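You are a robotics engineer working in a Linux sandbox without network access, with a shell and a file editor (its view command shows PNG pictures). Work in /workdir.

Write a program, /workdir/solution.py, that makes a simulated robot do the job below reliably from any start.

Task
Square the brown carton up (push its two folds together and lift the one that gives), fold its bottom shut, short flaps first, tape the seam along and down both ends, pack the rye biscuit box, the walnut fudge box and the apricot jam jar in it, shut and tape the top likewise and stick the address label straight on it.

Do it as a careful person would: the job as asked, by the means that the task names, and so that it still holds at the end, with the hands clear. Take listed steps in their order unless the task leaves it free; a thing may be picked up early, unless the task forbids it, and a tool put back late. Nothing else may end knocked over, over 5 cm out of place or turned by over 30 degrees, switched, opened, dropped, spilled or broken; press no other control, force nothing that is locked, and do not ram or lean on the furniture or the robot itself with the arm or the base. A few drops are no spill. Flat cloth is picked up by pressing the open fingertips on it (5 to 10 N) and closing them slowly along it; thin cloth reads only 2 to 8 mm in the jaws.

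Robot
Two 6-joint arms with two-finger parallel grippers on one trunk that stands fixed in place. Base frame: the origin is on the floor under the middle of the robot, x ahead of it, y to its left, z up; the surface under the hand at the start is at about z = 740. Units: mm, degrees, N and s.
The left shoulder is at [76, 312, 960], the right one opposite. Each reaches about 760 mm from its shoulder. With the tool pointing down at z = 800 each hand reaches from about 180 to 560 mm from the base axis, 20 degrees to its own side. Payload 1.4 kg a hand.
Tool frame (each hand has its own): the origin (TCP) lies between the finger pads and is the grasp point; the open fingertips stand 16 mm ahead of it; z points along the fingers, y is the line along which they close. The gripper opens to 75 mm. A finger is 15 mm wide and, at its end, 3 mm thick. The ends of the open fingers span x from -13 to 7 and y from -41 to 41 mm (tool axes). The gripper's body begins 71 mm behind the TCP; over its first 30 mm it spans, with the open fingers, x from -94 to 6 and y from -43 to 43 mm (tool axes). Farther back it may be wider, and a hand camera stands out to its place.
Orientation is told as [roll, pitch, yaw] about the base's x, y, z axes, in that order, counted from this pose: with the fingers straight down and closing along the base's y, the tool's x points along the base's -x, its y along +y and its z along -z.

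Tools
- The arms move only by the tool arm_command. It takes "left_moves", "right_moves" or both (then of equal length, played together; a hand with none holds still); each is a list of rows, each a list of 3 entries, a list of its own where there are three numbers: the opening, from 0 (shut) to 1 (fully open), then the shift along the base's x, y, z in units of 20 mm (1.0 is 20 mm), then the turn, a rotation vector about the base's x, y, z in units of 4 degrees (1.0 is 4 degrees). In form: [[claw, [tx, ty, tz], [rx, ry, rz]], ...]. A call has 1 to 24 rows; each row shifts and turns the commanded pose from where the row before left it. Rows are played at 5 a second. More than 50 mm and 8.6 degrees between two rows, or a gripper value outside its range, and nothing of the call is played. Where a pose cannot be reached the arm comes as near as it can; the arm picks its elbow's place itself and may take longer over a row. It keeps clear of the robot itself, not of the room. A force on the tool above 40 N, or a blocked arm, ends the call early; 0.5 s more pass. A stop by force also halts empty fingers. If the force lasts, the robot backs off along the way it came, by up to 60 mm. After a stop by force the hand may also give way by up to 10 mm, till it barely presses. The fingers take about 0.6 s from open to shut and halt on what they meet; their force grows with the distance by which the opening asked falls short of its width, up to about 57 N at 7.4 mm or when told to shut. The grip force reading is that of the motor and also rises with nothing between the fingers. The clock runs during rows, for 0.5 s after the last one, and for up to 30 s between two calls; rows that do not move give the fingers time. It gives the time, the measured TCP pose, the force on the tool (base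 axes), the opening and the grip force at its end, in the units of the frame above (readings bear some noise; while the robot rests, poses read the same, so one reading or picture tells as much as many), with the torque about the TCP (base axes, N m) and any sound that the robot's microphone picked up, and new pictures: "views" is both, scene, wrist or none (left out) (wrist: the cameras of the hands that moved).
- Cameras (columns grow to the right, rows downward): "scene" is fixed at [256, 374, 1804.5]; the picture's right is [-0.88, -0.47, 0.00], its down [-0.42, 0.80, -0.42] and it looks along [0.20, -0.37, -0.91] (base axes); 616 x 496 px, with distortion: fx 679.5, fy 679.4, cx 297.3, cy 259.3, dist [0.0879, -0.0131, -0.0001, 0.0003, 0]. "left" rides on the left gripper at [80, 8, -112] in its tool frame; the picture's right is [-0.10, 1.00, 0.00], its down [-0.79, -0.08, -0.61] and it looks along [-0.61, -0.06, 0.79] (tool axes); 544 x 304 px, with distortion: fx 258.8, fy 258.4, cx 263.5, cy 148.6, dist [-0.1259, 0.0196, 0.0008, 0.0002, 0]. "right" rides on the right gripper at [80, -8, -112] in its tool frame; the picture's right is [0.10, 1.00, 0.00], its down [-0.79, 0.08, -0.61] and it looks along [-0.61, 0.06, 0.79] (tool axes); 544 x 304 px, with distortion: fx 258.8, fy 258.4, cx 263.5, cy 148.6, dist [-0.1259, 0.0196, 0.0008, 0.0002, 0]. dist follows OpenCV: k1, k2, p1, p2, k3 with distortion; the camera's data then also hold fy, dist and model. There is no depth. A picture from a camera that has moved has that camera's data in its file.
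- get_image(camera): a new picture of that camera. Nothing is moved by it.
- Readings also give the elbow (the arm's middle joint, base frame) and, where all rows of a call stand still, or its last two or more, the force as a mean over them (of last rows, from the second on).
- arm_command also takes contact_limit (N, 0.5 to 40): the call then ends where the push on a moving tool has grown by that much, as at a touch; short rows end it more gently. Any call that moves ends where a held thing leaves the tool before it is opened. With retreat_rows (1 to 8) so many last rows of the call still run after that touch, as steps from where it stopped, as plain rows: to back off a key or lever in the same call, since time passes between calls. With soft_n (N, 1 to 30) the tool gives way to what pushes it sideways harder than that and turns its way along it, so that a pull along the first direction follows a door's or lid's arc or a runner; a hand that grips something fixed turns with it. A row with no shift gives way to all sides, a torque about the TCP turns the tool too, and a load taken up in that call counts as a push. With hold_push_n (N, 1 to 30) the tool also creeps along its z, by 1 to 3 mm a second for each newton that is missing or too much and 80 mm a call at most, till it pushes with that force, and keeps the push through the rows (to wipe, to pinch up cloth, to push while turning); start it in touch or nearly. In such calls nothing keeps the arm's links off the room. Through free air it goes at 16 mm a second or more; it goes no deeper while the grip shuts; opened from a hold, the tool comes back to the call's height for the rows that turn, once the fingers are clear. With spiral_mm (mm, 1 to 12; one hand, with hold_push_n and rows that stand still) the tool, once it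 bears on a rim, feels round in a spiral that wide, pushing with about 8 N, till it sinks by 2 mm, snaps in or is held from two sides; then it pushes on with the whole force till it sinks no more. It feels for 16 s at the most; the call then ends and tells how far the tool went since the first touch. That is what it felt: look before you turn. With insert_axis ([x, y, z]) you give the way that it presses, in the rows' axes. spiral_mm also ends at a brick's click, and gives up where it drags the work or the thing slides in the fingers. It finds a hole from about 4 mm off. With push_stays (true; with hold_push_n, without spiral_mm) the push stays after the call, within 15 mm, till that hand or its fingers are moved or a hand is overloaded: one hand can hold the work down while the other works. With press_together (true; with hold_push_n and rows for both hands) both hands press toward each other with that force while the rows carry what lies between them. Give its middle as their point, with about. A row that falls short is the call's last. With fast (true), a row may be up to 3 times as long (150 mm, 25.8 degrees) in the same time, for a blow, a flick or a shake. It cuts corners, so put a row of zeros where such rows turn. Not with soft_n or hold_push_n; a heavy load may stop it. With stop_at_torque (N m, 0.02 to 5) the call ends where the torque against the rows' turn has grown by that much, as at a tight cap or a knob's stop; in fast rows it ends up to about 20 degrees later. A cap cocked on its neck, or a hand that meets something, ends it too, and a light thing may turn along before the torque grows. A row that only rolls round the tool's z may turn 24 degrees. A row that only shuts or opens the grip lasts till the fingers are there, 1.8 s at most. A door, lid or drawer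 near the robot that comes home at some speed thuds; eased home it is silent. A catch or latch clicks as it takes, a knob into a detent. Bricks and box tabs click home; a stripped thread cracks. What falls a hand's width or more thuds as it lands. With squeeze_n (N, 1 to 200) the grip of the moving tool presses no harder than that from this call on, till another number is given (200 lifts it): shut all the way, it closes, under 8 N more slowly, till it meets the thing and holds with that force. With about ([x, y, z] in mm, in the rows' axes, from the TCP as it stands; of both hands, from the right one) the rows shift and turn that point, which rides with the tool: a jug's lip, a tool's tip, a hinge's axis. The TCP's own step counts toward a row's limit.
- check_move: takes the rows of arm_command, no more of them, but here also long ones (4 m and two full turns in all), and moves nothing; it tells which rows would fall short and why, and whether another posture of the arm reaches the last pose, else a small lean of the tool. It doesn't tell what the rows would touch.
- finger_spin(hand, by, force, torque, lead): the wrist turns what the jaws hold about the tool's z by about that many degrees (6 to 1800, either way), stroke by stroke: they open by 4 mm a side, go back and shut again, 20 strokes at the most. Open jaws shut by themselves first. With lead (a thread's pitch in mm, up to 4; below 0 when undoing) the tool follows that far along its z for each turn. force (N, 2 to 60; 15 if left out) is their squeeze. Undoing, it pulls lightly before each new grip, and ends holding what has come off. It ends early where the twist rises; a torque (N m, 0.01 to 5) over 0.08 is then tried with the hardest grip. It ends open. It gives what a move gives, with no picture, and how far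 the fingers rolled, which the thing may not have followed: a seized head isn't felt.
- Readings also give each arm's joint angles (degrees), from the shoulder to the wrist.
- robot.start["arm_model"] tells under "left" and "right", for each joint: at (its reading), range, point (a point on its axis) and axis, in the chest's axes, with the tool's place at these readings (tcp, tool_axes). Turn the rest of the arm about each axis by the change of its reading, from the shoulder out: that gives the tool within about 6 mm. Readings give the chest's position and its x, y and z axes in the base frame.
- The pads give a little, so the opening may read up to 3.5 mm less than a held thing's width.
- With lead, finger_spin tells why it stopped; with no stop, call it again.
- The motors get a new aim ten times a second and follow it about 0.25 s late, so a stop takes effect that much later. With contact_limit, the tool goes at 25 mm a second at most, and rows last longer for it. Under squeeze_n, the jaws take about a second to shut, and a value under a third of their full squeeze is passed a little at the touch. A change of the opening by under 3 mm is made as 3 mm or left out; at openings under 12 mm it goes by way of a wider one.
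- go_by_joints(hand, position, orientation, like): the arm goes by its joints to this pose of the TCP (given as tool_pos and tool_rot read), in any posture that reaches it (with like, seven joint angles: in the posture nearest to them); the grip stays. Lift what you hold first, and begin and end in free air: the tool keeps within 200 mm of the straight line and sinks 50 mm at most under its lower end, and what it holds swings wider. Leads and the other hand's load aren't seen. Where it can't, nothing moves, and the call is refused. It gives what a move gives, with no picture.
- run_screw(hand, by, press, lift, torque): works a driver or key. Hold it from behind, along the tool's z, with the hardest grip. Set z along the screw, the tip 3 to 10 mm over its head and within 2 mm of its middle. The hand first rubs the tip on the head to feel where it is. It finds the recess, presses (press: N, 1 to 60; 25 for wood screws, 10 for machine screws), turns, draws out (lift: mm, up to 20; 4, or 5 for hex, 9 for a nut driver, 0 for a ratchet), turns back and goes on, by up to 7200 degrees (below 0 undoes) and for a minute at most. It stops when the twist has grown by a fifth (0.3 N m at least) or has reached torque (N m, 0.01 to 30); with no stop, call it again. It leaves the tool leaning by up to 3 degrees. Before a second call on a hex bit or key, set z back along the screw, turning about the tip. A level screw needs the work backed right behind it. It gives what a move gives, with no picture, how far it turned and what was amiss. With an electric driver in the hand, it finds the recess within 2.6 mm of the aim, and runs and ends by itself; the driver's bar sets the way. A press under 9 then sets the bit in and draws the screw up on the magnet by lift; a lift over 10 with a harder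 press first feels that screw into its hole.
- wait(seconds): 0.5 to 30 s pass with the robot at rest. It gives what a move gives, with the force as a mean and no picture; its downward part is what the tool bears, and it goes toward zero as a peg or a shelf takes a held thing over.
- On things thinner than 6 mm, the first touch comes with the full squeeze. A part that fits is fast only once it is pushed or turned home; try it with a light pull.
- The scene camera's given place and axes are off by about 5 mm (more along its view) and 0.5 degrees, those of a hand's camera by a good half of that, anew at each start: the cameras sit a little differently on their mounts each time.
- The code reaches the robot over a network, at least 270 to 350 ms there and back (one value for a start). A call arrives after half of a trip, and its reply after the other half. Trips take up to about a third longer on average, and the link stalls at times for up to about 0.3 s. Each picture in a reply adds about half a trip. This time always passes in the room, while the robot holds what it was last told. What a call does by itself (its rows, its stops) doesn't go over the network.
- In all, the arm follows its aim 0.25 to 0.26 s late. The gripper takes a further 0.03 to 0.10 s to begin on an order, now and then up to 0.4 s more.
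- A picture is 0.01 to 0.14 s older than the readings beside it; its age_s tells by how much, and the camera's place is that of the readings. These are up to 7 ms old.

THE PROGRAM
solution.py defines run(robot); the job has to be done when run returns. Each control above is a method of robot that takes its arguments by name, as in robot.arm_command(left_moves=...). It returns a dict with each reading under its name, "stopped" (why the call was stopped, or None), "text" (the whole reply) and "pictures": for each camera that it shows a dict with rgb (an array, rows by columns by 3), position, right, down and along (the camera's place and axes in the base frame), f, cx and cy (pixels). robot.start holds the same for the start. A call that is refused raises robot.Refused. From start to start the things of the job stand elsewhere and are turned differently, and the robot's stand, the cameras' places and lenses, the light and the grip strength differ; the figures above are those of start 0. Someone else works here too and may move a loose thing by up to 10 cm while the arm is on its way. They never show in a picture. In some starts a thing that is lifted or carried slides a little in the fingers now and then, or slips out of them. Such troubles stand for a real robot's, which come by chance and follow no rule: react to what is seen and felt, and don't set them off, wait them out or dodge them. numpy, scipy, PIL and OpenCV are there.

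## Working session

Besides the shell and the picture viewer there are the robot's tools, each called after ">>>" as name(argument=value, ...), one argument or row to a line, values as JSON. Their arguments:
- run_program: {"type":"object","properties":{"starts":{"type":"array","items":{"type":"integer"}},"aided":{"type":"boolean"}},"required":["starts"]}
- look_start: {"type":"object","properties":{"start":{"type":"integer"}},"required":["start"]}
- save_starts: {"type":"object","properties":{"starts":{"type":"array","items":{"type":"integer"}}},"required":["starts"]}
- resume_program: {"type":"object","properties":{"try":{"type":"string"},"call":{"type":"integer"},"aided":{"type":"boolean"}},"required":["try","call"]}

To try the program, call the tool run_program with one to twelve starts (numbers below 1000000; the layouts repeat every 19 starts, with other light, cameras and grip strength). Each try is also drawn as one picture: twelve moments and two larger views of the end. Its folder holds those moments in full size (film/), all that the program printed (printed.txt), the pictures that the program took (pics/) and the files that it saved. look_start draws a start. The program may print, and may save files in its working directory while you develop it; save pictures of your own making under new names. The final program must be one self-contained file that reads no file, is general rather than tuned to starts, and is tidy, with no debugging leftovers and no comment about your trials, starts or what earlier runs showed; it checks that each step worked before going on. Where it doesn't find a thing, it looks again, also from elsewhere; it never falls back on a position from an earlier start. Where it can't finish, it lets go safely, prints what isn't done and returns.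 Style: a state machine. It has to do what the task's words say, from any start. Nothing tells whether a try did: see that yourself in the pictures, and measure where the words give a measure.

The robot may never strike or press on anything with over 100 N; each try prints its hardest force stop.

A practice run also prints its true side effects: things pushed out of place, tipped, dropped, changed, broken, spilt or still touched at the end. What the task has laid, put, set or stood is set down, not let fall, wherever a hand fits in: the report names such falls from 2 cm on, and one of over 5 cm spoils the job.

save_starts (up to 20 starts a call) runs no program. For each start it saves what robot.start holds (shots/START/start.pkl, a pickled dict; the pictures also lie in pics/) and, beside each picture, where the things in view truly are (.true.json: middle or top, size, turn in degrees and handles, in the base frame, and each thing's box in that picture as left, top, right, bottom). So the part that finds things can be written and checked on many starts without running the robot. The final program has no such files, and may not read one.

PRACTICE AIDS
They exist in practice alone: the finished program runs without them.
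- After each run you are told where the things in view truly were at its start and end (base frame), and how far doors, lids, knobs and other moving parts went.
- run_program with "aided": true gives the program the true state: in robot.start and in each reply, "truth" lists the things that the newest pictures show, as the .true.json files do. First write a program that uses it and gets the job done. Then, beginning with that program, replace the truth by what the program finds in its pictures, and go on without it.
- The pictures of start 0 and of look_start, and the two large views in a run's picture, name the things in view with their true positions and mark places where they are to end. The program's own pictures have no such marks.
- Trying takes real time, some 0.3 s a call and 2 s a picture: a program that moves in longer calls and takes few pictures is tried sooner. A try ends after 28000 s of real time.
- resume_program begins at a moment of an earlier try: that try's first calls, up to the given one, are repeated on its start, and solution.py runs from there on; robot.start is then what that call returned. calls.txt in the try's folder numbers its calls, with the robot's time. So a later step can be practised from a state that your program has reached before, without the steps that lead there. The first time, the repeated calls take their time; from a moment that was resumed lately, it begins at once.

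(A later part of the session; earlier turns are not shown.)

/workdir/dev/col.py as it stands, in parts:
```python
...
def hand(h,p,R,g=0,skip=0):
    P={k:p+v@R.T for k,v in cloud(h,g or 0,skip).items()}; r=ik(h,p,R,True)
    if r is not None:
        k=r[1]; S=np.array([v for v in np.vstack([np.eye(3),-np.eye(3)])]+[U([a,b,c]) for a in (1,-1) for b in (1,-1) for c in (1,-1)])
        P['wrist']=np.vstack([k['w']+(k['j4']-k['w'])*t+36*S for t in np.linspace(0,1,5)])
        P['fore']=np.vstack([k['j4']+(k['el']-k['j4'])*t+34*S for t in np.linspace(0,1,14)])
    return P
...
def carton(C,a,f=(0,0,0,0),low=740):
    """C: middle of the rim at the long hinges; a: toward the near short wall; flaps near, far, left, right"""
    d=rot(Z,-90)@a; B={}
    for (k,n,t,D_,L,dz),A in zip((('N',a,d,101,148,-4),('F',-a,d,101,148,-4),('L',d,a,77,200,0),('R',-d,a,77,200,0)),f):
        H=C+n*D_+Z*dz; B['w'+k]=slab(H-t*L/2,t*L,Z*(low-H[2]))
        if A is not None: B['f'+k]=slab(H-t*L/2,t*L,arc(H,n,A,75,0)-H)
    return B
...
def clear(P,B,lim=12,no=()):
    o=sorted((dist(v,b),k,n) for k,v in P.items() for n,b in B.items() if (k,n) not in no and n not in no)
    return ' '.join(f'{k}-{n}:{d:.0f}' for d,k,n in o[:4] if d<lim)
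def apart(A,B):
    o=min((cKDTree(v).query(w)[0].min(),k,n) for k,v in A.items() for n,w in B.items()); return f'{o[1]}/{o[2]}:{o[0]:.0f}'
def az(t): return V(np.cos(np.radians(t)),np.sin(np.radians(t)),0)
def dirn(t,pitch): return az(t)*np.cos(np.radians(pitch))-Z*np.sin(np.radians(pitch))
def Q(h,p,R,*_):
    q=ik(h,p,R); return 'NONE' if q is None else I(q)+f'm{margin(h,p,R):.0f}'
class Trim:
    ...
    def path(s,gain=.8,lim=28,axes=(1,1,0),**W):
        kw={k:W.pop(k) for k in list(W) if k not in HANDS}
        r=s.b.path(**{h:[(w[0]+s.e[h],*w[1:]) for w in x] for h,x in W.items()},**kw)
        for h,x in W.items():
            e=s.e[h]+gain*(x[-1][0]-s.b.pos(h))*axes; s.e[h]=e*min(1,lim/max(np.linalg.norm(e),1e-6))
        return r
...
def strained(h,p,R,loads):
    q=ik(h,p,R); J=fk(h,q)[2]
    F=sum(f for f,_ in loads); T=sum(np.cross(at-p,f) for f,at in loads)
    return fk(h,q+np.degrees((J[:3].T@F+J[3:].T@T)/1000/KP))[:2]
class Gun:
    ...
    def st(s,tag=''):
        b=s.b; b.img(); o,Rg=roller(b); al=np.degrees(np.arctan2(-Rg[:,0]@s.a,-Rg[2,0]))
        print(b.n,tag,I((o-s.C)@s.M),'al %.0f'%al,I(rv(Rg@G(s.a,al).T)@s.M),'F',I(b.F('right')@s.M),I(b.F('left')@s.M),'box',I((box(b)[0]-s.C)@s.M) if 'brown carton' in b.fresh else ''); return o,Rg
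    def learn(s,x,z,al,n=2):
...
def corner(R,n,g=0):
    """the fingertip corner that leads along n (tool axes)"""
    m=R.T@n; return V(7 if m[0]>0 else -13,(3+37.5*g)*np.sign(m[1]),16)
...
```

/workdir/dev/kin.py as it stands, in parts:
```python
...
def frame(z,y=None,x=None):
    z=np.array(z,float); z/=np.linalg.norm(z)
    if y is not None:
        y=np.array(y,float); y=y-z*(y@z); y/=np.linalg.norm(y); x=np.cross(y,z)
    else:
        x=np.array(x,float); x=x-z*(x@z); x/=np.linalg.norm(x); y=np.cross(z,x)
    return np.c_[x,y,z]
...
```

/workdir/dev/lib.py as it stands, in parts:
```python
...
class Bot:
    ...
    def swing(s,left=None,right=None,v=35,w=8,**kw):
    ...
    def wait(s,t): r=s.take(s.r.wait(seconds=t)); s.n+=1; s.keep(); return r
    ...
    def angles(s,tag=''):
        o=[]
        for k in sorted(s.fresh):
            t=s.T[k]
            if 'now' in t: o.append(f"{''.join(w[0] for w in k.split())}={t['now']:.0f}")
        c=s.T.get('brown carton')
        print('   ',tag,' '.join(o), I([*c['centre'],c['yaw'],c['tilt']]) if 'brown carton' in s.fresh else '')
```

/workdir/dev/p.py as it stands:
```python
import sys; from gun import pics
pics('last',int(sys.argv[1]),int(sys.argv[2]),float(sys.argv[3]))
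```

```bash
cd /workdir/dev; cat > fold.py <<'E'
from col import *
class Box:
    """rim frame: s along the seam (toward the near end), o across (toward the left flap), z above the long hinges"""
    def __init__(k,C,T): k.C=V(*C); k.T=T; k.a=az(T); k.d=az(T-90); k.M=np.c_[k.a,k.d,Z]
    def at(k,s,o,z): return k.C+k.M@[s,o,z]
    def vec(k,s,o,z): return k.M@[s,o,z]
    def flap(k,name,A,r,t,off=2):
        """point on the outer face of a flap and the push that folds it"""
        n,e,D_,dz={'N':(k.a,k.d,101,-4),'F':(-k.a,k.d,101,-4),'L':(k.d,k.a,77,0),'R':(-k.d,k.a,77,0)}[name]
        A=np.radians(A); u=Z*np.cos(A)-n*np.sin(A); w=n*np.cos(A)+Z*np.sin(A)
        return k.C+n*D_+Z*dz+e*t+u*r+w*off,-w
def touch(h,t,R,n,g=0,F=None,pt=None):
    p=t-R@(corner(R,n,g) if pt is None else pt)
    return (*(strained(h,p,R,[(F,t)]) if F is not None else (p,R)),g)
def crease(A,r): return np.interp(A,[-1,0,12,100],[0,0,240,340])/r
def pN(k,A,off=2,r=58,o=-15,ff=1):
    t,n=k.flap('N',A,r,o,off); R=frame(k.vec(-.77,0,-.64),y=k.d); return touch('left',t,R,n,0,n*crease(A,r)*ff)
def RF(k,roll,pitch=70): return rot(np.cross(k.a,Z),roll)@frame(dirn(k.T-90,pitch),y=k.a)
def pF(k,A,off=2,r=60,ff=1):
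    t,n=k.flap('F',A,r,np.interp(A,[30,85],[-15,-30]),off); R=RF(k,20); sg=np.sign(R[:,1]@k.a)
    return touch('right',t,R,n,1,n*crease(A,r)*ff,V(7,-sg*37.5,16))
def pFork(k,z,roll=0,F=(0,0,0),o=-36):
    R=RF(k,roll); sg=np.sign(R[:,1]@k.a); t=k.at(-38.5,o,z); p=t-R@V(7,-sg*38.5,16)
    return (*strained('right',p,R,[(k.vec(*F),k.at(0,o,z))]),1)
def pL(k,A,off=2,r=58,s=62,ff=1,F=(0,0,0)):
    t,n=k.flap('L',A,r,s,off); R=frame(k.vec(-.62,-.5,-.62),y=k.vec(0,.8,-.6)); return touch('left',t,R,n,0,n*crease(A,r)*ff+k.vec(*F))
def pR(k,A,off=2,r=58,s=0,ff=1,F=(0,0,0)):
    t,n=k.flap('R',A,r,s,off); R=rot(np.cross(k.a,Z),15)@frame(dirn(k.T-90,np.interp(A,[0,90],[35,45])),y=k.a); return touch('right',t,R,n,0,n*crease(A,r)*ff+k.vec(*F))
def pHold(k,z,F=0,s=80,o=0,g=.8,pit=52):
    R=frame(dirn(k.T+180,pit),y=k.d); t=k.at(s,o,z); p=t-R@V(7,0,16); return (*strained('left',p,R,[(-Z*F,t)]),g)
def chk(tag,k,f,L,R,no=()):
    B=carton(k.C,k.a,f); HL=hand('left',*L,skip=8); HR=hand('right',*R,skip=8)
    print(tag,Q('left',*L),Q('right',*R),apart(HL,HR),'|',clear(HL,B,6,no),'|',clear(HR,B,6,no))
if __name__=='__main__':
  for C,T in (((420,10,922),150),((420,10,848),150)):
    k=Box(C,T)
    for A,B in ((0,0),(30,30),(70,50),(95,60),(95,90)): chk(f'S{A},{B}',k,(A,B,0,0),pN(k,A,ff=0),pF(k,B,ff=0))
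    chk('fork',k,(95,95,0,0),pN(k,95,r=35,ff=0),pFork(k,-6,8)); chk('fork',k,(95,95,0,0),pN(k,95,r=58,ff=0),pFork(k,-6,12))
    for A in (0,30,60,90): chk(f'L{A}',k,(95,95,A,0),pL(k,A,ff=0),pFork(k,-8))
    for A in (0,45,90): chk(f'R{A}',k,(90,90,90,A),pL(k,90,ff=0),pR(k,A,ff=0))
    chk('hold',k,(90,90,47,90),pHold(k,55),pR(k,90,ff=0)); chk('hold',k,(90,90,90,90),pHold(k,2),pR(k,90,ff=0))
E
python3 fold.py
```

```text
Traceback (most recent call last):
  File "/workdir/dev/fold.py", line 37, in <module>
    for A,B in ((0,0),(30,30),(70,50),(95,60),(95,90)): chk(f'S{A},{B}',k,(A,B,0,0),pN(k,A,ff=0),pF(k,B,ff=0))
                                                                                                 ~~^^^^^^^^^^
  File "/workdir/dev/fold.py", line 21, in pF
    return touch('right',t,R,n,1,n*crease(A,r)*ff,V(7,-sg*37.5,16))
  File "/workdir/dev/fold.py", line 14, in touch
    return (*(strained(h,p,R,[(F,t)]) if F is not None else (p,R)),g)
              ~~~~~~~~^^^^^^^^^^^^^^^
  File "/workdir/dev/col.py", line 70, in strained
    q=ik(h,p,R); J=fk(h,q)[2]
                   ~~^^^^^
  File "/workdir/dev/kin.py", line 46, in fk
    R=rot(Z,-s*q[0]); ax.append(-s*Z); pt.append(o)
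               ~^^^
TypeError: 'NoneType' object is not subscriptable
```

```bash
cd /workdir/dev; python3 - <<'E'
s=open('fold.py').read()
s=s.replace("R=RF(k,20); sg","R=RF(k,np.interp(A,[0,60],[12,20]),np.interp(A,[0,40,90],[42,50,67])); sg")
open('fold.py','w').write(s)
E
python3 fold.py
```

```text
S0,0 (51,-16,131,17,106,14)m44 (22,23,82,38,56,-20)m50 finger/finger:126 | finger-fN:1 | finger-fF:2
S30,30 (48,-10,128,13,103,11)m47 (25,25,76,47,57,-19)m41 finger/finger:71 |  | 
S70,50 (45,0,123,8,102,10)m52 (27,29,72,54,57,-19)m34 finger/finger:19 |  | 
S95,60 (45,3,126,2,102,10)m49 (28,31,69,58,58,-20)m30 finger/finger:10 |  | 
S95,90 (45,3,126,2,102,10)m49 (30,40,60,68,62,-23)m20 finger/finger:3 |  | 
fork (46,-2,130,3,103,11)m45 (35,34,70,61,75,-21)m27 finger/finger:6 |  | 
fork (45,3,126,2,102,10)m49 (34,36,66,64,71,-22)m24 finger/finger:1 |  | 
L0 (10,8,106,33,47,6)m45 (39,30,77,54,83,-20)m34 finger/finger:58 | finger-fL:4 | 
L30 (14,5,111,27,50,11)m48 (39,30,77,54,83,-20)m34 finger/finger:33 |  | 
L60 (19,5,116,20,53,15)m51 (39,30,77,54,83,-20)m34 finger/finger:17 |  | 
L90 (20,6,122,12,54,17)m52 (39,30,77,54,83,-20)m34 body/finger:19 | finger-fL:5 | 
R0 (20,6,122,12,54,17)m52 (21,-2,121,17,51,-15)m49 finger/finger:127 | finger-fL:5 | finger-fR:2
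R45 (20,6,122,12,54,17)m52 (27,10,105,23,56,-12)m54 finger/finger:80 | finger-fL:5 | 
R90 (20,6,122,12,54,17)m52 (30,18,101,23,59,-13)m57 finger/finger:54 | finger-fL:5 | 
hold (43,-1,108,36,98,10)m52 (30,18,101,23,59,-13)m57 finger/body:35 |  | 
hold (43,1,118,24,98,10)m57 (30,18,101,23,59,-13)m57 finger/body:24 |  | 
S0,0 (51,-9,144,-3,106,14)m31 (22,25,95,22,56,-20)m54 finger/finger:126 | finger-fN:1 | finger-fF:2
S30,30 (48,-2,140,-6,103,11)m35 (25,27,91,31,57,-19)m55 finger/finger:71 |  | 
S70,50 (45,8,133,-10,102,10)m42 (27,30,87,38,57,-19)m50 finger/finger:19 |  | 
S95,60 (45,13,134,-16,102,10)m41 (28,33,84,42,58,-20)m46 finger/finger:10 |  | 
S95,90 (45,13,134,-16,102,10)m41 (30,41,75,52,62,-23)m36 finger/finger:3 |  | 
fork (46,8,139,-17,103,11)m36 (35,36,83,45,75,-21)m43 finger/finger:6 |  | 
fork (45,13,134,-16,102,10)m41 (34,38,80,49,71,-22)m39 finger/finger:1 |  | 
L0 (10,13,118,16,47,6)m45 (39,33,89,39,83,-20)m49 finger/finger:58 | finger-fL:4 | 
L30 (14,11,122,10,50,11)m48 (39,33,89,39,83,-20)m49 finger/finger:33 |  | 
L60 (19,12,127,2,53,15)m48 (39,33,89,39,83,-20)m49 finger/finger:17 |  | 
L90 (20,16,130,-6,54,17)m45 (39,33,89,39,83,-20)m49 body/finger:19 | finger-fL:5 | 
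R0 (20,16,130,-6,54,17)m45 (21,5,132,-2,51,-15)m43 finger/finger:127 | finger-fL:5 | finger-fR:2
R45 (20,16,130,-6,54,17)m45 (27,15,117,7,56,-12)m54 finger/finger:80 | finger-fL:5 | 
R90 (20,16,130,-6,54,17)m45 (30,25,111,8,59,-13)m57 finger/finger:54 | finger-fL:5 | 
hold (43,2,121,19,98,10)m54 (30,25,111,8,59,-13)m57 finger/body:35 |  | 
hold (43,8,129,6,98,10)m46 (30,25,111,8,59,-13)m57 finger/body:24 |  | 
```

```bash
cd /workdir/dev; python3 - <<'E'
s=open('fold.py').read()
s=s.replace("def pN(k,A,off=2,r=58,o=-15,ff=1):\n    t,n=k.flap('N',A,r,o,off); R=frame(k.vec(-.77,0,-.64),y=k.d)","def pN(k,A,off=2,r=None,ff=1):\n    r=r or np.interp(A,[50,90],[58,50]); t,n=k.flap('N',A,r,np.interp(A,[45,80],[-5,20]),off); R=rot(k.a,np.interp(A,[30,80],[0,-15]))@frame(k.vec(-.77,0,-.64),y=k.d)")
s=s.replace("np.interp(A,[30,85],[-15,-30])","np.interp(A,[35,70],[-5,-32])").replace("for C,T in (((420,10,922),150),((420,10,848),150)):","for C,T in (((420,10,922),150),):").replace("(70,50),(95,60),(95,90)","(50,40),(65,48),(80,55),(95,62),(95,75),(95,90)").replace("pN(k,95,r=58,ff=0),pFork(k,-6,12)","pN(k,95,ff=0),pFork(k,-6,8)")
s=s.replace("k.vec(-.62,-.5,-.62),y=k.vec(0,.8,-.6)","k.vec(-.62,-.55,-.58),y=k.vec(0,.8,-.6)")
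open('fold.py','w').write(s)
E
python3 fold.py; python3 -c "
from fold import *
k=Box((420,10,922),150); print(pN(k,90)[1][:,2]@k.M)"
```

```text
S0,0 (49,-17,132,17,104,12)m43 (23,25,79,38,56,-20)m50 finger/finger:126 | finger-fN:1 | finger-fF:2
S30,30 (46,-10,128,13,102,10)m47 (26,27,73,47,57,-18)m41 finger/finger:71 |  | 
S50,40 (46,-3,122,13,106,6)m53 (27,28,73,50,57,-18)m38 finger/finger:35 |  | 
S65,48 (46,-1,123,10,109,3)m52 (27,29,72,53,57,-19)m35 finger/finger:26 |  | 
S80,55 (46,1,125,6,112,-1)m50 (27,30,70,56,58,-20)m32 finger/finger:22 |  | 
S95,62 (47,2,127,3,112,-1)m48 (28,31,69,59,58,-20)m29 finger/finger:20 | finger-fN:6 | 
S95,75 (47,2,127,3,112,-1)m48 (29,34,67,63,60,-22)m25 finger/finger:16 | finger-fN:6 | finger-fR:3
S95,90 (47,2,127,3,112,-1)m48 (30,39,61,68,62,-23)m20 finger/finger:12 | finger-fN:6 | 
fork (47,-2,130,3,113,0)m45 (35,34,70,61,75,-21)m27 finger/finger:7 | finger-fN:6 | 
fork (47,2,127,3,112,-1)m48 (35,34,70,61,75,-21)m27 finger/finger:2 | finger-fN:6 | 
L0 (8,9,107,32,43,4)m41 (39,30,77,54,83,-20)m34 finger/finger:59 | finger-fL:4 | 
L30 (13,6,112,25,46,10)m44 (39,30,77,54,83,-20)m34 finger/finger:34 |  | 
L60 (17,5,117,17,48,15)m46 (39,30,77,54,83,-20)m34 finger/finger:19 |  | 
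L90 (19,7,122,9,49,16)m47 (39,30,77,54,83,-20)m34 body/finger:24 | finger-fL:5 | 
R0 (19,7,122,9,49,16)m47 (21,-2,121,17,51,-15)m49 finger/finger:128 | finger-fL:5 | finger-fR:2
R45 (19,7,122,9,49,16)m47 (27,10,105,23,56,-12)m54 finger/finger:82 | finger-fL:5 | 
R90 (19,7,122,9,49,16)m47 (30,18,101,23,59,-13)m57 finger/finger:55 | finger-fL:5 | 
hold (43,-1,108,36,98,10)m52 (30,18,101,23,59,-13)m57 finger/body:35 |  | 
hold (43,1,118,24,98,10)m57 (30,18,101,23,59,-13)m57 finger/body:24 |  | 
[-0.7  0.2 -0.7]
```

```bash
cd /workdir/dev; sed -i 's/\[0,-15\]))@frame/[0,15]))@frame/' fold.py; python3 fold.py | sed -n 3,10p; cd ..; cat > solution.py <<'E'
import sys; sys.path.insert(0,'/workdir/dev')
from fold import *
def run(robot):
    b=Bot(robot); b.verb=200
    def see():
        b.img(); t=b.T['brown carton']; a=az(t['yaw']); return Box(V(*t['centre'][:2],848)+76*az(t['yaw']-90),t['yaw'])
    def rep(tag):
        n=see(); print(b.n,tag,*[I((b.pos(h)-k.C)@k.M)+'F'+I(b.F(h)@k.M) for h in HANDS],'box',I((n.C-k.C)@k.M),n.T-k.T,end=''); b.angles()
    k=see(); L=pN(k,0,35); R=pF(k,0,25)
    b.swing(left=(L[0]+Z*70,L[1],0),right=(R[0]+Z*90,R[1],1)); b.go(left=L,right=R,v=15); rep('pre')
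    b.go(left=pN(k,0,0),right=pF(k,0,0),v=6)
    for W in (((12,12),(25,25),(35,32)),((50,40),(65,48),(80,55),(97,62)),((97,75),(97,90))):
        b.path(left=[pN(k,A,0) for A,_ in W],right=[pF(k,B,0) for _,B in W],v=8); rep(str(W[-1]))
    b.go(left=pN(k,95,0,r=42),right=pFork(k,-6,10,(0,0,-5)),v=6); rep('fork')
    L=pN(k,90,25,r=20,ff=0); b.go(left=L,right=pFork(k,-8,0,(0,0,-12)),v=8); rep('fork2')
    L2=pL(k,0,35); b.path(left=[(k.at(140,20,60),L[1]),(k.at(150,110,80),L2[1]),L2],v=20); rep('preL')
    b.go(left=pL(k,0,0),v=6)
    for W in ((12,25),(40,55),(70,90)):
        b.path(left=[pL(k,A,0) for A in W],right=[pFork(k,-8,0,(0,3*np.cos(np.radians(W[-1])),-12))],v=8); rep('L%d'%W[-1])
    b.go(left=pL(k,90,0,F=(0,0,-13)),v=6); rep('anchor')
    R=pR(k,0,30); b.path(right=[pFork(k,40),(k.at(-10,-60,115),RF(k,0,55)),(k.at(0,-125,100),R[1],0),R],v=20); rep('preR')
    b.go(right=pR(k,0,0),v=6)
    for W in ((12,25),(40,55),(70,90)):
        b.path(right=[pR(k,A,0) for A in W],left=[pL(k,90,0,F=(0,-3*np.cos(np.radians(W[-1])),-13))],v=8); rep('R%d'%W[-1])
    b.go(right=pR(k,90,0,F=(0,0,-6)),v=6)
    b.path(left=[pL(k,60,0,ff=0),pL(k,35,12,ff=0),pHold(k,75,o=15,s=90),pHold(k,45,o=5)],v=15); rep('prehold')
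    b.path(left=[pHold(k,20,8),pHold(k,2,16)],v=8); rep('hold')
    b.by('right',Z*70-k.d*40); b.swing(right=(V(330,-400,960),D,1)); rep('held'); b.img('left'); b.wait(.5)
E
```

```text
S50,40 (42,-5,124,11,95,12)m51 (27,28,73,50,57,-18)m38 finger/finger:36 |  | 
S65,48 (37,-4,126,7,89,13)m49 (27,29,72,53,57,-19)m35 finger/finger:30 |  | 
S80,55 (33,-2,129,2,83,13)m46 (27,30,70,56,58,-20)m32 finger/finger:34 | body-fL:2 | 
S95,62 (33,-1,131,-1,83,13)m44 (28,31,69,59,58,-20)m29 finger/finger:35 | body-fL:1 finger-fN:6 | 
S95,75 (33,-1,131,-1,83,13)m44 (29,34,67,63,60,-22)m25 finger/finger:30 | body-fL:1 finger-fN:6 | finger-fR:3
S95,90 (33,-1,131,-1,83,13)m44 (30,39,61,68,62,-23)m20 finger/finger:22 | body-fL:1 finger-fN:6 | 
fork (33,-5,134,-1,83,13)m41 (35,34,70,61,75,-21)m27 finger/finger:11 | body-fL:3 finger-fN:6 | 
fork (33,-1,131,-1,83,13)m44 (35,34,70,61,75,-21)m27 finger/finger:3 | body-fL:1 finger-fN:6 | 
```

>>> resume_program(
  try="073_start7",
  call=342,
  aided=true,
)

```text
start 7: the program ran to its end; ended at 590 s after 9 calls; force stops 1, the hardest at 51 N; side effects: parcel left top is still touched; parcel right top is still touched; picture: runs/074_start7/film.png
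truly, at the start (base frame, mm): brown carton middle [359.0, 25.0, 742.0], turned -90.0 degrees; rye biscuit box middle [400.0, 240.0, 760.0], turned -90.0 degrees; brown carton inside top [312.0, 25.0, 818.0], turned -90.0 degrees; walnut fudge box middle [305.0, 212.0, 758.0], turned -80.0 degrees; apricot jam jar middle [495.0, 230.0, 765.0], turned -90.0 degrees; address label middle [485.0, -320.0, 815.0], turned -90.0 degrees; brown carton back wall middle [359.0, -125.0, 751.0], turned to 178.0 degrees (shut 90.0, open 0.0); brown carton back bottom flap middle [268.0, -125.0, 751.0], turned to 0.0 degrees (shut 90.0, open 0.0); brown carton back top flap middle [451.0, -125.0, 751.0], turned to 0.0 degrees (shut 90.0, open 0.0); brown carton front bottom flap middle [268.0, 25.0, 742.0], turned to 0.0 degrees (shut 90.0, open 0.0); brown carton left wall middle [359.0, 50.0, 748.0], turned to 2.0 degrees (shut 90.0, open 0.0); brown carton left bottom flap middle [272.0, 50.0, 748.0], turned to 0.0 degrees (shut 90.0, open 0.0); brown carton left top flap middle [447.0, 50.0, 748.0], turned to 0.0 degrees (shut 90.0, open 0.0); brown carton front top flap middle [451.0, 25.0, 742.0], turned to 0.0 degrees (shut 90.0, open 0.0); label feeder middle [515.0, -320.0, 777.0], turned -90.0 degrees; red tape gun middle [386.0, -455.0, 769.0], turned 0.0 degrees
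truly, at the end (base frame, mm): brown carton middle [411.0, -48.0, 795.0], turned 139.0 degrees; rye biscuit box middle [470.0, 55.0, 767.0], turned 136.0 degrees; brown carton inside top [461.0, 10.0, 748.0], turned 139.0 degrees; walnut fudge box middle [427.0, -1.0, 765.0], turned 137.0 degrees; apricot jam jar middle [508.0, -29.0, 772.0], turned -119.0 degrees; address label middle [485.0, -320.0, 815.0], turned -90.0 degrees; brown carton right top flap middle [388.0, 74.0, 883.0], turned to 2.1 degrees (shut 90.0, open 0.0); brown carton left top flap middle [540.0, -57.0, 883.0], turned to 2.6 degrees (shut 90.0, open 0.0); brown carton right wall middle [387.0, 75.0, 795.0], turned to 92.4 degrees (shut 90.0, open 0.0); brown carton front top flap middle [414.0, -45.0, 886.0], turned to 5.6 degrees (shut 90.0, open 0.0); brown carton back top flap middle [517.0, 64.0, 886.0], turned to -0.1 degrees (shut 90.0, open 0.0); brown carton right bottom flap middle [415.0, 48.0, 746.0], turned to 89.7 degrees (shut 90.0, open 0.0); brown carton left wall middle [541.0, -58.0, 795.0], turned to 92.4 degrees (shut 90.0, open 0.0); brown carton back wall middle [517.0, 64.0, 795.0], turned to 87.6 degrees (shut 90.0, open 0.0); brown carton front bottom flap middle [436.0, -19.0, 742.0], turned to 89.8 degrees (shut 90.0, open 0.0); brown carton left bottom flap middle [513.0, -32.0, 746.0], turned to 89.7 degrees (shut 90.0, open 0.0)
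truly, parts that move: brown carton back wall turns from 90 (shut) to 0 (open) degrees: 178 at the start, 87.6 to 178 on the way, 87.6 at the end; brown carton back bottom flap turns from 90 (shut) to 0 (open) degrees: 0 at the start, 0 to 89.9 on the way, 89.8 at the end; brown carton back top flap turns from 90 (shut) to 0 (open) degrees: 0 at the start, -0.1 to 0 on the way, -0.1 at the end; brown carton front bottom flap turns from 90 (shut) to 0 (open) degrees: 0 at the start, 0 to 89.8 on the way, 89.8 at the end; brown carton left wall turns from 90 (shut) to 0 (open) degrees: 2 at the start, 2 to 92.4 on the way, 92.4 at the end; brown carton left bottom flap turns from 90 (shut) to 0 (open) degrees: 0 at the start, 0 to 89.7 on the way, 89.7 at the end; brown carton left top flap turns from 90 (shut) to 0 (open) degrees: 0 at the start, -11.2 to 2.7 on the way, 2.6 at the end; brown carton front top flap turns from 90 (shut) to 0 (open) degrees: 0 at the start, 0 to 5.6 on the way, 5.6 at the end
state restored
4 pre (156,-8,54)F(0,0,2) (-94,-14,82)F(1,-1,2) box (0,0,0) 0.0     btf=-0 bw=88 fbf=90 ftf=6 lbf=90 ltf=-1 lw=92 rbf=90 rtf=-1 rw=92 (386,-44,795,145,90)
7 (35, 32) (113,-4,24)F(12,1,0) (-61,-9,75)F(-9,-2,5) box (1,0,0) 0.0     bbf=90 btf=-0 bw=88 fbf=90 ftf=6 lbf=90 ltf=3 lw=92 rtf=2 rw=92 (385,-43,795,145,90)
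  [8] note ['stopped in row 11 (left hand): the force on the tool passed its limit at 51 N (the readings are from after the stop); the commanded pose is now the measured one']
[8] STOP stopped in row 11 (left hand): the force on the tool passed its limit at 51 N (the readings are from after the stop); the commanded pose is now the me |l (358,74,853) e(0,0,0) F(-4,3,4) g0 |r (506,-36,920) e(0,0,0) F(2,0,0) g75
```

```bash
cd /workdir; r=$(ls -d runs/* | tail -1); tail -1 $r/calls.txt; head -n 9 $r/printed.txt; python3 dev/p.py 16 4 .65
```

```text
351 589.6 s get_image
state restored
4 pre (156,-8,54)F(0,0,2) (-94,-14,82)F(1,-1,2) box (0,0,0) 0.0     btf=-0 bw=88 fbf=90 ftf=6 lbf=90 ltf=-1 lw=92 rbf=90 rtf=-1 rw=92 (386,-44,795,145,90)
7 (35, 32) (113,-4,24)F(12,1,0) (-61,-9,75)F(-9,-2,5) box (1,0,0) 0.0     bbf=90 btf=-0 bw=88 fbf=90 ftf=6 lbf=90 ltf=3 lw=92 rtf=2 rw=92 (385,-43,795,145,90)
  [8] note ['stopped in row 11 (left hand): the force on the tool passed its limit at 51 N (the readings are from after the stop); the commanded pose is now the measured one']
[8] STOP stopped in row 11 (left hand): the force on the tool passed its limit at 51 N (the readings are from after the stop); the commanded pose is now the me |l (358,74,853) e(0,0,0) F(-4,3,4) g0 |r (506,-36,920) e(0,0,0) F(2,0,0) g75
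```

View /workdir/v/a.png

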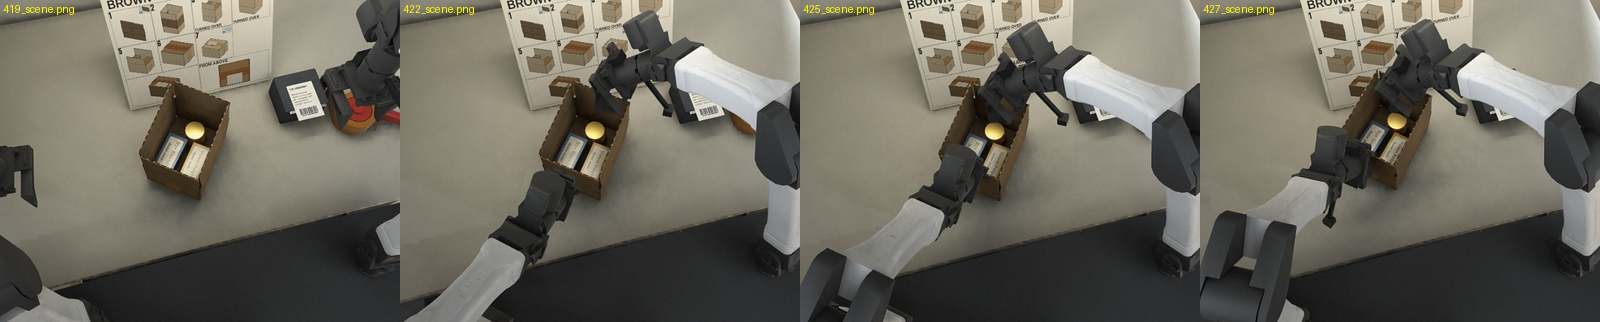

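```bash
cd /workdir/dev; python3 - <<'E'
s=open('fold.py').read()
s=s.replace("[0,15]))@frame","[0,6]))@frame").replace("[-5,20]","[-5,16]")
s=s.replace("def chk(","""def spread(k,long,w,z,f=0):
    \"\"\"both closed hands inside, bearing outward on the top edges of two facing flaps; w: outward of the hinges\"\"\"
    if long: W=(('left',k.at(15,77+w,z),rot(k.a,6)@frame(dirn(k.T+180,60),y=k.d),k.d,V(-3,11,-12)),('right',k.at(15,-77-w,z),frame(dirn(k.T-90,62),y=k.a),-k.d,V(7,0,-12)))
    else: W=(('left',k.at(101+w,-10,z-4),frame(dirn(k.T+180,65),y=k.d),k.a,V(7,0,-12)),('right',k.at(-101-w,-10,z-4),frame(dirn(k.T-100,50),y=k.a),-k.a,V(-3,11,-12)))
    o={}
    for h,t,R,n,pt in W:
        pt=pt*[1,np.sign(R[:,1]@n),1]; o[h]=(*strained(h,t-R@pt,R,[(n*f,t)]),0)
    return o
def chk(""")
s=s.replace("    for A,B in ((0,0)","""    for lg in (1,0):
        for w,z in ((-25,115),(-25,75),(0,75),(40,64)):
            P=spread(k,lg,w,z); A=-32 if w>10 else 0; chk(f'sp{lg},{w},{z}',k,(0,0,A,A) if lg else (A,A,0,0),P['left'],P['right'])
    for A,B in ((0,0)""").replace("(A,B,0,0)","(A,B,-10,-10)").replace("(95,95,0,0)","(95,95,-10,-10)")
open('fold.py','w').write(s)
E
python3 fold.py | sed -n 1,18p; cd ..; python3 - <<'E'
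s=open('solution.py').read()
s=s.replace("    k=see(); L=pN(k,0,35)","""    k=see(); b.swing(**spread(k,1,-22,125)); b.go(**spread(k,1,-22,75),v=12); b.go(**spread(k,1,0,75),v=10); b.go(**spread(k,1,20,72,3.5),v=10); b.go(**spread(k,1,40,64,4),v=10); rep('spread')
    b.go(**spread(k,1,-15,75),v=15); b.go(**spread(k,1,-15,125)); rep('spread')
    k=see(); L=pN(k,0,35)""").replace("pL(k,0,35)","pL(k,-10,30)").replace("pR(k,0,30)","pR(k,-10,30)").replace("k.at(0,-125,100)","k.at(0,-135,100)")
open('solution.py','w').write(s)
E
```

```text
sp1,-25,115 (32,21,71,57,86,5)m31 (39,22,69,63,80,-19)m25 body/finger:1 |  | 
sp1,-25,75 (32,20,82,48,86,5)m40 (39,20,80,53,80,-19)m35 body/finger:1 |  | 
sp1,0,75 (28,20,82,48,84,2)m40 (38,15,87,52,80,-20)m36 body/finger:42 | finger-fL:-1 | finger-fR:1
sp1,40,64 (23,21,83,47,81,-3)m41 (35,7,99,48,79,-22)m40 body/finger:122 | finger-fL:-2 | finger-fR:-1
sp0,-25,115 (43,16,77,63,95,11)m25 (31,25,71,46,78,-22)m42 finger/body:19 |  | 
sp0,-25,75 (43,15,87,53,95,11)m35 (31,24,81,36,78,-22)m52 finger/body:19 |  | 
sp0,0,75 (44,10,94,52,96,12)m36 (28,27,77,38,76,-25)m50 finger/body:69 | finger-fN:0 | finger-fF:-1
sp0,40,64 (45,1,106,49,96,14)m39 (24,33,70,40,74,-28)m48 finger/body:149 | finger-fN:-1 | finger-fF:-2
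S0,0 (49,-17,132,17,104,12)m43 (23,25,79,38,56,-20)m50 finger/finger:126 | finger-fN:1 | finger-fF:2
S30,30 (46,-10,128,13,102,10)m47 (26,27,73,47,57,-18)m41 finger/finger:71 |  | 
S50,40 (43,-5,123,12,99,10)m52 (27,28,73,50,57,-18)m38 finger/finger:35 |  | 
S65,48 (41,-3,125,8,95,10)m50 (27,29,72,53,57,-19)m35 finger/finger:28 |  | 
S80,55 (38,-2,127,4,92,10)m48 (27,30,70,56,58,-20)m32 finger/finger:25 |  | 
S95,62 (38,-1,130,1,92,10)m45 (28,31,69,59,58,-20)m29 finger/finger:24 |  | 
S95,75 (38,-1,130,1,92,10)m45 (29,34,67,63,60,-22)m25 finger/finger:20 |  | 
S95,90 (38,-1,130,1,92,10)m45 (30,39,61,68,62,-23)m20 finger/finger:16 |  | 
fork (38,-4,133,1,93,10)m42 (35,34,70,61,75,-21)m27 finger/finger:8 |  | 
fork (38,-1,130,1,92,10)m45 (35,34,70,61,75,-21)m27 finger/finger:3 |  | 
```

>>> resume_program(
  try="073_start7",
  call=342,
  aided=true,
)

```text
start 7: the program ran to its end; ended at 575 s after 1 calls; force stops 0; side effects: none; picture: runs/075_start7/film.png
truly, at the start (base frame, mm): brown carton middle [359.0, 25.0, 742.0], turned -90.0 degrees; rye biscuit box middle [400.0, 240.0, 760.0], turned -90.0 degrees; brown carton inside top [312.0, 25.0, 818.0], turned -90.0 degrees; walnut fudge box middle [305.0, 212.0, 758.0], turned -80.0 degrees; apricot jam jar middle [495.0, 230.0, 765.0], turned -90.0 degrees; address label middle [485.0, -320.0, 815.0], turned -90.0 degrees; brown carton back wall middle [359.0, -125.0, 751.0], turned to 178.0 degrees (shut 90.0, open 0.0); brown carton back bottom flap middle [268.0, -125.0, 751.0], turned to 0.0 degrees (shut 90.0, open 0.0); brown carton back top flap middle [451.0, -125.0, 751.0], turned to 0.0 degrees (shut 90.0, open 0.0); brown carton front bottom flap middle [268.0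, 25.0, 742.0], turned to 0.0 degrees (shut 90.0, open 0.0); brown carton left wall middle [359.0, 50.0, 748.0], turned to 2.0 degrees (shut 90.0, open 0.0); brown carton left bottom flap middle [272.0, 50.0, 748.0], turned to 0.0 degrees (shut 90.0, open 0.0); brown carton left top flap middle [447.0, 50.0, 748.0], turned to 0.0 degrees (shut 90.0, open 0.0); brown carton front top flap middle [451.0, 25.0, 742.0], turned to 0.0 degrees (shut 90.0, open 0.0); label feeder middle [515.0, -320.0, 777.0], turned -90.0 degrees; red tape gun middle [386.0, -455.0, 769.0], turned 0.0 degrees
truly, at the end (base frame, mm): brown carton middle [386.0, -44.0, 795.0], turned 145.0 degrees; rye biscuit box middle [435.0, 64.0, 767.0], turned 141.0 degrees; brown carton inside top [431.0, 18.0, 748.0], turned 145.0 degrees; walnut fudge box middle [398.0, 4.0, 766.0], turned 143.0 degrees; apricot jam jar middle [481.0, -16.0, 772.0], turned -114.0 degrees; address label middle [485.0, -320.0, 815.0], turned -90.0 degrees; red tape gun middle [421.0, -490.0, 769.0], turned 54.0 degrees; label feeder middle [515.0, -320.0, 777.0], turned -90.0 degrees; brown carton front top flap middle [389.0, -41.0, 887.0], turned to 5.6 degrees (shut 90.0, open 0.0); brown carton right top flap middle [350.0, 76.0, 883.0], turned to -1.4 degrees (shut 90.0, open 0.0); brown carton back top flap middle [481.0, 78.0, 886.0], turned to -0.1 degrees (shut 90.0, open 0.0); brown carton right wall middle [351.0, 76.0, 795.0], turned to 92.4 degrees (shut 90.0, open 0.0); brown carton left top flap middle [518.0, -43.0, 883.0], turned to -1.4 degrees (shut 90.0, open 0.0); brown carton back wall middle [481.0, 77.0, 795.0], turned to 87.6 degrees (shut 90.0, open 0.0); brown carton left wall middle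 [517.0, -42.0, 795.0], turned to 92.4 degrees (shut 90.0, open 0.0); brown carton right bottom flap middle [381.0, 52.0, 746.0], turned to 89.7 degrees (shut 90.0, open 0.0)
truly, parts that move: brown carton back wall turns from 90 (shut) to 0 (open) degrees: 178 at the start, 87.6 to 178 on the way, 87.6 at the end; brown carton back bottom flap turns from 90 (shut) to 0 (open) degrees: 0 at the start, 0 to 0 on the way, 0 at the end; brown carton back top flap turns from 90 (shut) to 0 (open) degrees: 0 at the start, -0.1 to 0 on the way, -0.1 at the end; brown carton front bottom flap turns from 90 (shut) to 0 (open) degrees: 0 at the start, 0 to 0 on the way, 0 at the end; brown carton left wall turns from 90 (shut) to 0 (open) degrees: 2 at the start, 2 to 92.4 on the way, 92.4 at the end; brown carton left bottom flap turns from 90 (shut) to 0 (open) degrees: 0 at the start, 0 to 0 on the way, 0 at the end; brown carton left top flap turns from 90 (shut) to 0 (open) degrees: 0 at the start, -1.4 to 0 on the way, -1.4 at the end; brown carton front top flap turns from 90 (shut) to 0 (open) degrees: 0 at the start, 0 to 5.6 on the way, 5.6 at the end
state restored
  [2] hands 4 apart in row 12/13
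```

```bash
cd /workdir; r=$(ls -d runs/* | tail -1); tail -1 $r/calls.txt; head -n 9 $r/printed.txt; python3 dev/p.py 16 4 .65
```

```text
343 574.9 s get_image
state restored
  [2] hands 4 apart in row 12/13
```

View /workdir/v/a.png

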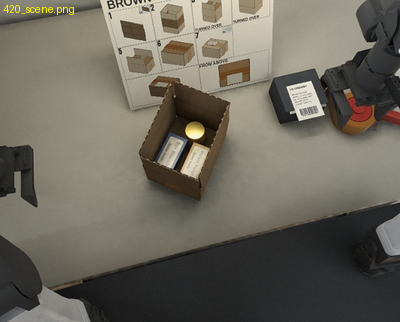

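```bash
cd /workdir/dev; sed -i "s/rot(k.a,6)@frame(dirn(k.T+180,60)/rot(k.a,18)@frame(dirn(k.T+180,58)/; s/frame(dirn(k.T-90,62),y=k.a)/frame(dirn(k.T-90,52),y=k.a)/; s/((-25,115),(-25,75),(0,75),(40,64))/((-8,115),(-8,80),(0,75),(40,64))/" fold.py; python3 fold.py | sed -n 1,4p; cd ..; sed -i 's/spread(k,1,-22,125)/spread(k,1,-10,120)/; s/spread(k,1,-22,75)/spread(k,1,-10,78)/; s/spread(k,1,-15,75)/spread(k,1,-5,75)/; s/spread(k,1,-15,125)/spread(k,1,-5,125)/' solution.py
```

```text
sp1,-8,115 (25,19,75,53,72,5)m35 (36,9,88,47,76,-19)m41 body/finger:52 |  | 
sp1,-8,80 (25,19,84,45,72,5)m43 (36,8,97,39,76,-19)m49 body/finger:52 |  | 
sp1,0,75 (24,19,85,44,71,4)m44 (36,7,99,38,75,-19)m50 body/finger:68 | finger-fL:-0 | finger-fR:1
sp1,40,64 (18,21,85,44,69,-1)m44 (33,-1,110,36,74,-22)m52 body/finger:147 | finger-fL:-2 | finger-fR:-1
```

>>> resume_program(
  try="073_start7",
  call=342,
  aided=true,
)

```text
start 7: the program ran to its end; ended at 658 s after 55 calls; force stops 0; side effects: none; picture: runs/076_start7/film.png
truly, at the start (base frame, mm): brown carton middle [359.0, 25.0, 742.0], turned -90.0 degrees; rye biscuit box middle [400.0, 240.0, 760.0], turned -90.0 degrees; brown carton inside top [312.0, 25.0, 818.0], turned -90.0 degrees; walnut fudge box middle [305.0, 212.0, 758.0], turned -80.0 degrees; apricot jam jar middle [495.0, 230.0, 765.0], turned -90.0 degrees; address label middle [485.0, -320.0, 815.0], turned -90.0 degrees; brown carton back wall middle [359.0, -125.0, 751.0], turned to 178.0 degrees (shut 90.0, open 0.0); brown carton back bottom flap middle [268.0, -125.0, 751.0], turned to 0.0 degrees (shut 90.0, open 0.0); brown carton back top flap middle [451.0, -125.0, 751.0], turned to 0.0 degrees (shut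 90.0, open 0.0); brown carton front bottom flap middle [268.0, 25.0, 742.0], turned to 0.0 degrees (shut 90.0, open 0.0); brown carton left wall middle [359.0, 50.0, 748.0], turned to 2.0 degrees (shut 90.0, open 0.0); brown carton left bottom flap middle [272.0, 50.0, 748.0], turned to 0.0 degrees (shut 90.0, open 0.0); brown carton left top flap middle [447.0, 50.0, 748.0], turned to 0.0 degrees (shut 90.0, open 0.0); brown carton front top flap middle [451.0, 25.0, 742.0], turned to 0.0 degrees (shut 90.0, open 0.0); label feeder middle [515.0, -320.0, 777.0], turned -90.0 degrees; red tape gun middle [386.0, -455.0, 769.0], turned 0.0 degrees
truly, at the end (base frame, mm): brown carton middle [355.0, -390.0, 795.0], turned -140.0 degrees; rye biscuit box middle [264.0, -317.0, 767.0], turned -144.0 degrees; brown carton inside top [305.0, -332.0, 748.0], turned -140.0 degrees; walnut fudge box middle [311.0, -368.0, 765.0], turned -142.0 degrees; apricot jam jar middle [349.0, -292.0, 772.0], turned -34.0 degrees; address label middle [485.0, -320.0, 815.0], turned -90.0 degrees; brown carton front top flap middle [357.0, -393.0, 886.0], turned to -5.7 degrees (shut 90.0, open 0.0); brown carton right top flap middle [229.0, -396.0, 882.0], turned to -1.1 degrees (shut 90.0, open 0.0); brown carton left top flap middle [372.0, -274.0, 879.0], turned to 26.1 degrees (shut 90.0, open 0.0); brown carton back top flap middle [255.0, -263.0, 885.0], turned to -12.3 degrees (shut 90.0, open 0.0); brown carton right wall middle [230.0, -395.0, 795.0], turned to 92.4 degrees (shut 90.0, open 0.0); brown carton left wall middle [385.0, -264.0, 795.0], turned to 92.4 degrees (shut 90.0, open 0.0); brown carton front bottom flap middle [330.0, -361.0, 742.0], turned to 89.9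 degrees (shut 90.0, open 0.0); brown carton back wall middle [260.0, -269.0, 795.0], turned to 87.6 degrees (shut 90.0, open 0.0); brown carton right bottom flap middle [260.0, -372.0, 746.0], turned to 89.7 degrees (shut 90.0, open 0.0); red tape gun middle [421.0, -490.0, 769.0], turned 54.0 degrees
truly, parts that move: brown carton back wall turns from 90 (shut) to 0 (open) degrees: 178 at the start, 87.6 to 178 on the way, 87.6 at the end; brown carton back bottom flap turns from 90 (shut) to 0 (open) degrees: 0 at the start, 0 to 90 on the way, 90 at the end; brown carton back top flap turns from 90 (shut) to 0 (open) degrees: 0 at the start, -33.8 to 0 on the way, -12.3 at the end; brown carton front bottom flap turns from 90 (shut) to 0 (open) degrees: 0 at the start, 0 to 89.9 on the way, 89.9 at the end; brown carton left wall turns from 90 (shut) to 0 (open) degrees: 2 at the start, 2 to 92.4 on the way, 92.4 at the end; brown carton left bottom flap turns from 90 (shut) to 0 (open) degrees: 0 at the start, 0 to 89.7 on the way, 89.7 at the end; brown carton left top flap turns from 90 (shut) to 0 (open) degrees: 0 at the start, -1.4 to 33.6 on the way, 26.1 at the end; brown carton front top flap turns from 90 (shut) to 0 (open) degrees: 0 at the start, -27.6 to 5.6 on the way, -5.7 at the end
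92 (416,-70,795,142,90)
21 (97, 90) (79,16,-11)F(0,0,2) (-12,-37,22)F(1,-3,0) box (-43,-4,0) -3.0     bbf=90 btf=-15 bw=88 fbf=90 ftf=-11 lbf=90 ltf=26 lw=92 rbf=90 rtf=2 rw=92 (416,-70,795,142,90)
23 fork (89,16,-12)F(-2,-1,0) (-4,-41,12)F(-2,4,0) box (-43,-4,0) -3.0     bbf=90 btf=-15 bw=88 fbf=90 ftf=-11 lbf=90 ltf=26 lw=92 rbf=90 rtf=2 rw=92 (416,-70,795,142,90)
25 fork2 (88,15,38)F(-3,-1,-1) (0,-47,-2)F(-3,2,1) box (-43,-4,0) -3.0     btf=-15 bw=88 fbf=90 ftf=-11 lbf=90 ltf=26 lw=92 rbf=90 rtf=-5 rw=92 (416,-70,795,142,90)
27 preL (65,132,65)F(3,-2,0) (0,-48,-2)F(-2,3,0) box (-43,-4,0) -3.0     btf=-15 bw=88 fbf=90 ftf=-11 lbf=90 ltf=26 lw=92 rbf=90 rtf=-5 rw=92 (416,-70,795,142,90)
30 L25 (72,62,62)F(-2,5,-1) (-1,-40,0)F(0,-2,0) box (-40,-12,0) 1.0     bbf=90 btf=-14 bw=88 fbf=90 ftf=-11 lbf=90 ltf=26 lw=92 rbf=90 rtf=-2 rw=92 (413,-78,795,146,90)
32 L55 (73,40,40)F(0,4,0) (-1,-43,-1)F(-2,2,0) box (-39,-31,0) 3.0     bbf=90 btf=-13 bw=88 fbf=90 ftf=-11 lbf=90 ltf=26 lw=92 rbf=90 rtf=-2 rw=92 (404,-94,795,148,90)
34 L90 (69,35,12)F(5,7,10) (0,-49,-2)F(-3,1,2) box (-39,-39,0) 2.0     bbf=90 btf=-12 bw=88 fbf=90 ftf=-11 lbf=90 ltf=26 rbf=90 rtf=-3 rw=92 (398,-100,795,147,90)
36 anchor (70,35,8)F(6,5,22) (0,-48,-2)F(-1,3,1) box (-39,-39,0) 2.0     bbf=90 btf=-12 bw=88 fbf=90 ftf=-11 lbf=90 ltf=26 rbf=90 rtf=-3 rw=92 (398,-100,795,147,90)
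38 preR (70,35,8)F(4,4,21) (-4,-117,84)F(1,-5,16) box (-39,-39,0) 2.0     bbf=90 btf=-12 bw=88 fbf=90 ftf=4 ltf=26 lw=92 rbf=90 rtf=-1 rw=92 (398,-100,795,147,90)
41 R25 (74,32,5)F(3,5,15) (0,-69,58)F(2,-3,0) box (-40,-41,0) 2.0     bbf=90 btf=-12 bw=88 fbf=90 ftf=-2 ltf=26 lw=92 rbf=90 rtf=-1 rw=92 (398,-102,795,147,90)
43 R55 (87,37,-15)F(2,-1,0) (-3,-39,47)F(1,-3,0) box (-40,-41,0) 2.0     bbf=90 btf=-12 bw=88 fbf=90 ftf=-3 ltf=26 lw=92 rbf=90 rtf=-1 rw=92 (398,-102,795,147,90)
45 R90 (86,41,-17)F(-1,1,0) (-1,-38,8)F(1,-3,0) box (-40,-41,0) 2.0     bbf=90 btf=-12 bw=88 fbf=90 ftf=-3 lbf=90 ltf=26 rbf=90 rtf=-1 rw=92 (398,-102,795,147,90)
48 prehold (83,8,63)F(0,0,2) (0,-50,-5)F(1,-2,0) box (-42,-37,0) 0.0     bbf=90 btf=-12 bw=88 fbf=90 ftf=-3 lbf=90 ltf=26 rbf=90 rtf=-1 rw=92 (399,-98,795,145,90)
50 hold (120,3,-4)F(0,0,0) (0,-50,-5)F(1,-1,1) box (-42,-37,0) 0.0     bbf=90 btf=-12 bw=88 fbf=90 ftf=-3 lbf=90 ltf=26 rbf=90 rtf=-1 rw=92 (399,-98,795,145,90)
53 held (120,3,-4)F(2,0,2) (-159,-400,113)F(-1,1,0) box (-100,-358,0) -285.0     btf=-12 bw=88 fbf=90 ftf=-6 ltf=26 lw=92 rbf=90 rtf=-1 rw=92 (355,-390,795,-140,90)
```

```bash
cd /workdir; r=$(ls -d runs/* | tail -1); tail -1 $r/calls.txt; head -n 14 $r/printed.txt; python3 dev/p.py 16 4 .65
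```

```text
397 658.1 s wait
state restored
7 spread (11,102,58)F(4,-6,3) (13,-98,65)F(1,4,4) box (0,0,0) 0.0     bbf=90 btf=-34 bw=88 fbf=90 ftf=-28 ltf=-1 lw=92 rbf=90 rtf=-1 rw=92 (386,-44,795,145,90)
10 spread (11,59,117)F(1,-1,-2) (14,-62,118)F(0,0,-2) box (0,0,0) 0.0     bbf=90 btf=-15 bw=88 fbf=90 ftf=-11 ltf=-1 lw=92 rbf=90 rtf=-1 rw=92 (386,-44,795,145,90)
14 pre (156,-7,56)F(2,-1,1) (-94,-14,83)F(0,0,2) box (0,0,0) 0.0     btf=-15 bw=88 fbf=90 ftf=-11 lbf=90 ltf=-1 lw=92 rbf=90 rtf=-1 rw=92 (386,-44,795,145,90)
17 (35, 32) (106,-5,30)F(11,-1,2) (-43,-12,73)F(-4,-4,2) box (-4,0,0) 0.0     btf=-15 bw=88 fbf=90 ftf=-11 lbf=90 ltf=34 lw=92 rbf=90 rtf=10 rw=92 (389,-46,795,145,90)
19 (97, 62) (79,16,-11)F(0,0,2) (-11,-37,50)F(1,-3,0) box (-43,-4,0) -3.0     bbf=90 btf=-15 bw=88 fbf=90 ftf=-11 lbf=90 ltf=26 lw=92 rbf=90 rtf=2 rw=92 (416,-70,795,142,90)
21 (97, 90) (79,16,-11)F(0,0,2) (-12,-37,22)F(1,-3,0) box (-43,-4,0) -3.0     bbf=90 btf=-15 bw=88 fbf=90 ftf=-11 lbf=90 ltf=26 lw=92 rbf=90 rtf=2 rw=92 (416,-70,795,142,90)
23 fork (89,16,-12)F(-2,-1,0) (-4,-41,12)F(-2,4,0) box (-43,-4,0) -3.0     bbf=90 btf=-15 bw=88 fbf=90 ftf=-11 lbf=90 ltf=26 lw=92 rbf=90 rtf=2 rw=92 (416,-70,795,142,90)
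25 fork2 (88,15,38)F(-3,-1,-1) (0,-47,-2)F(-3,2,1) box (-43,-4,0) -3.0     btf=-15 bw=88 fbf=90 ftf=-11 lbf=90 ltf=26 lw=92 rbf=90 rtf=-5 rw=92 (416,-70,795,142,90)
27 preL (65,132,65)F(3,-2,0) (0,-48,-2)F(-2,3,0) box (-43,-4,0) -3.0     btf=-15 bw=88 fbf=90 ftf=-11 lbf=90 ltf=26 lw=92 rbf=90 rtf=-5 rw=92 (416,-70,795,142,90)
30 L25 (72,62,62)F(-2,5,-1) (-1,-40,0)F(0,-2,0) box (-40,-12,0) 1.0     bbf=90 btf=-14 bw=88 fbf=90 ftf=-11 lbf=90 ltf=26 lw=92 rbf=90 rtf=-2 rw=92 (413,-78,795,146,90)
32 L55 (73,40,40)F(0,4,0) (-1,-43,-1)F(-2,2,0) box (-39,-31,0) 3.0     bbf=90 btf=-13 bw=88 fbf=90 ftf=-11 lbf=90 ltf=26 lw=92 rbf=90 rtf=-2 rw=92 (404,-94,795,148,90)
34 L90 (69,35,12)F(5,7,10) (0,-49,-2)F(-3,1,2) box (-39,-39,0) 2.0     bbf=90 btf=-12 bw=88 fbf=90 ftf=-11 lbf=90 ltf=26 rbf=90 rtf=-3 rw=92 (398,-100,795,147,90)
36 anchor (70,35,8)F(6,5,22) (0,-48,-2)F(-1,3,1) box (-39,-39,0) 2.0     bbf=90 btf=-12 bw=88 fbf=90 ftf=-11 lbf=90 ltf=26 rbf=90 rtf=-3 rw=92 (398,-100,795,147,90)
```

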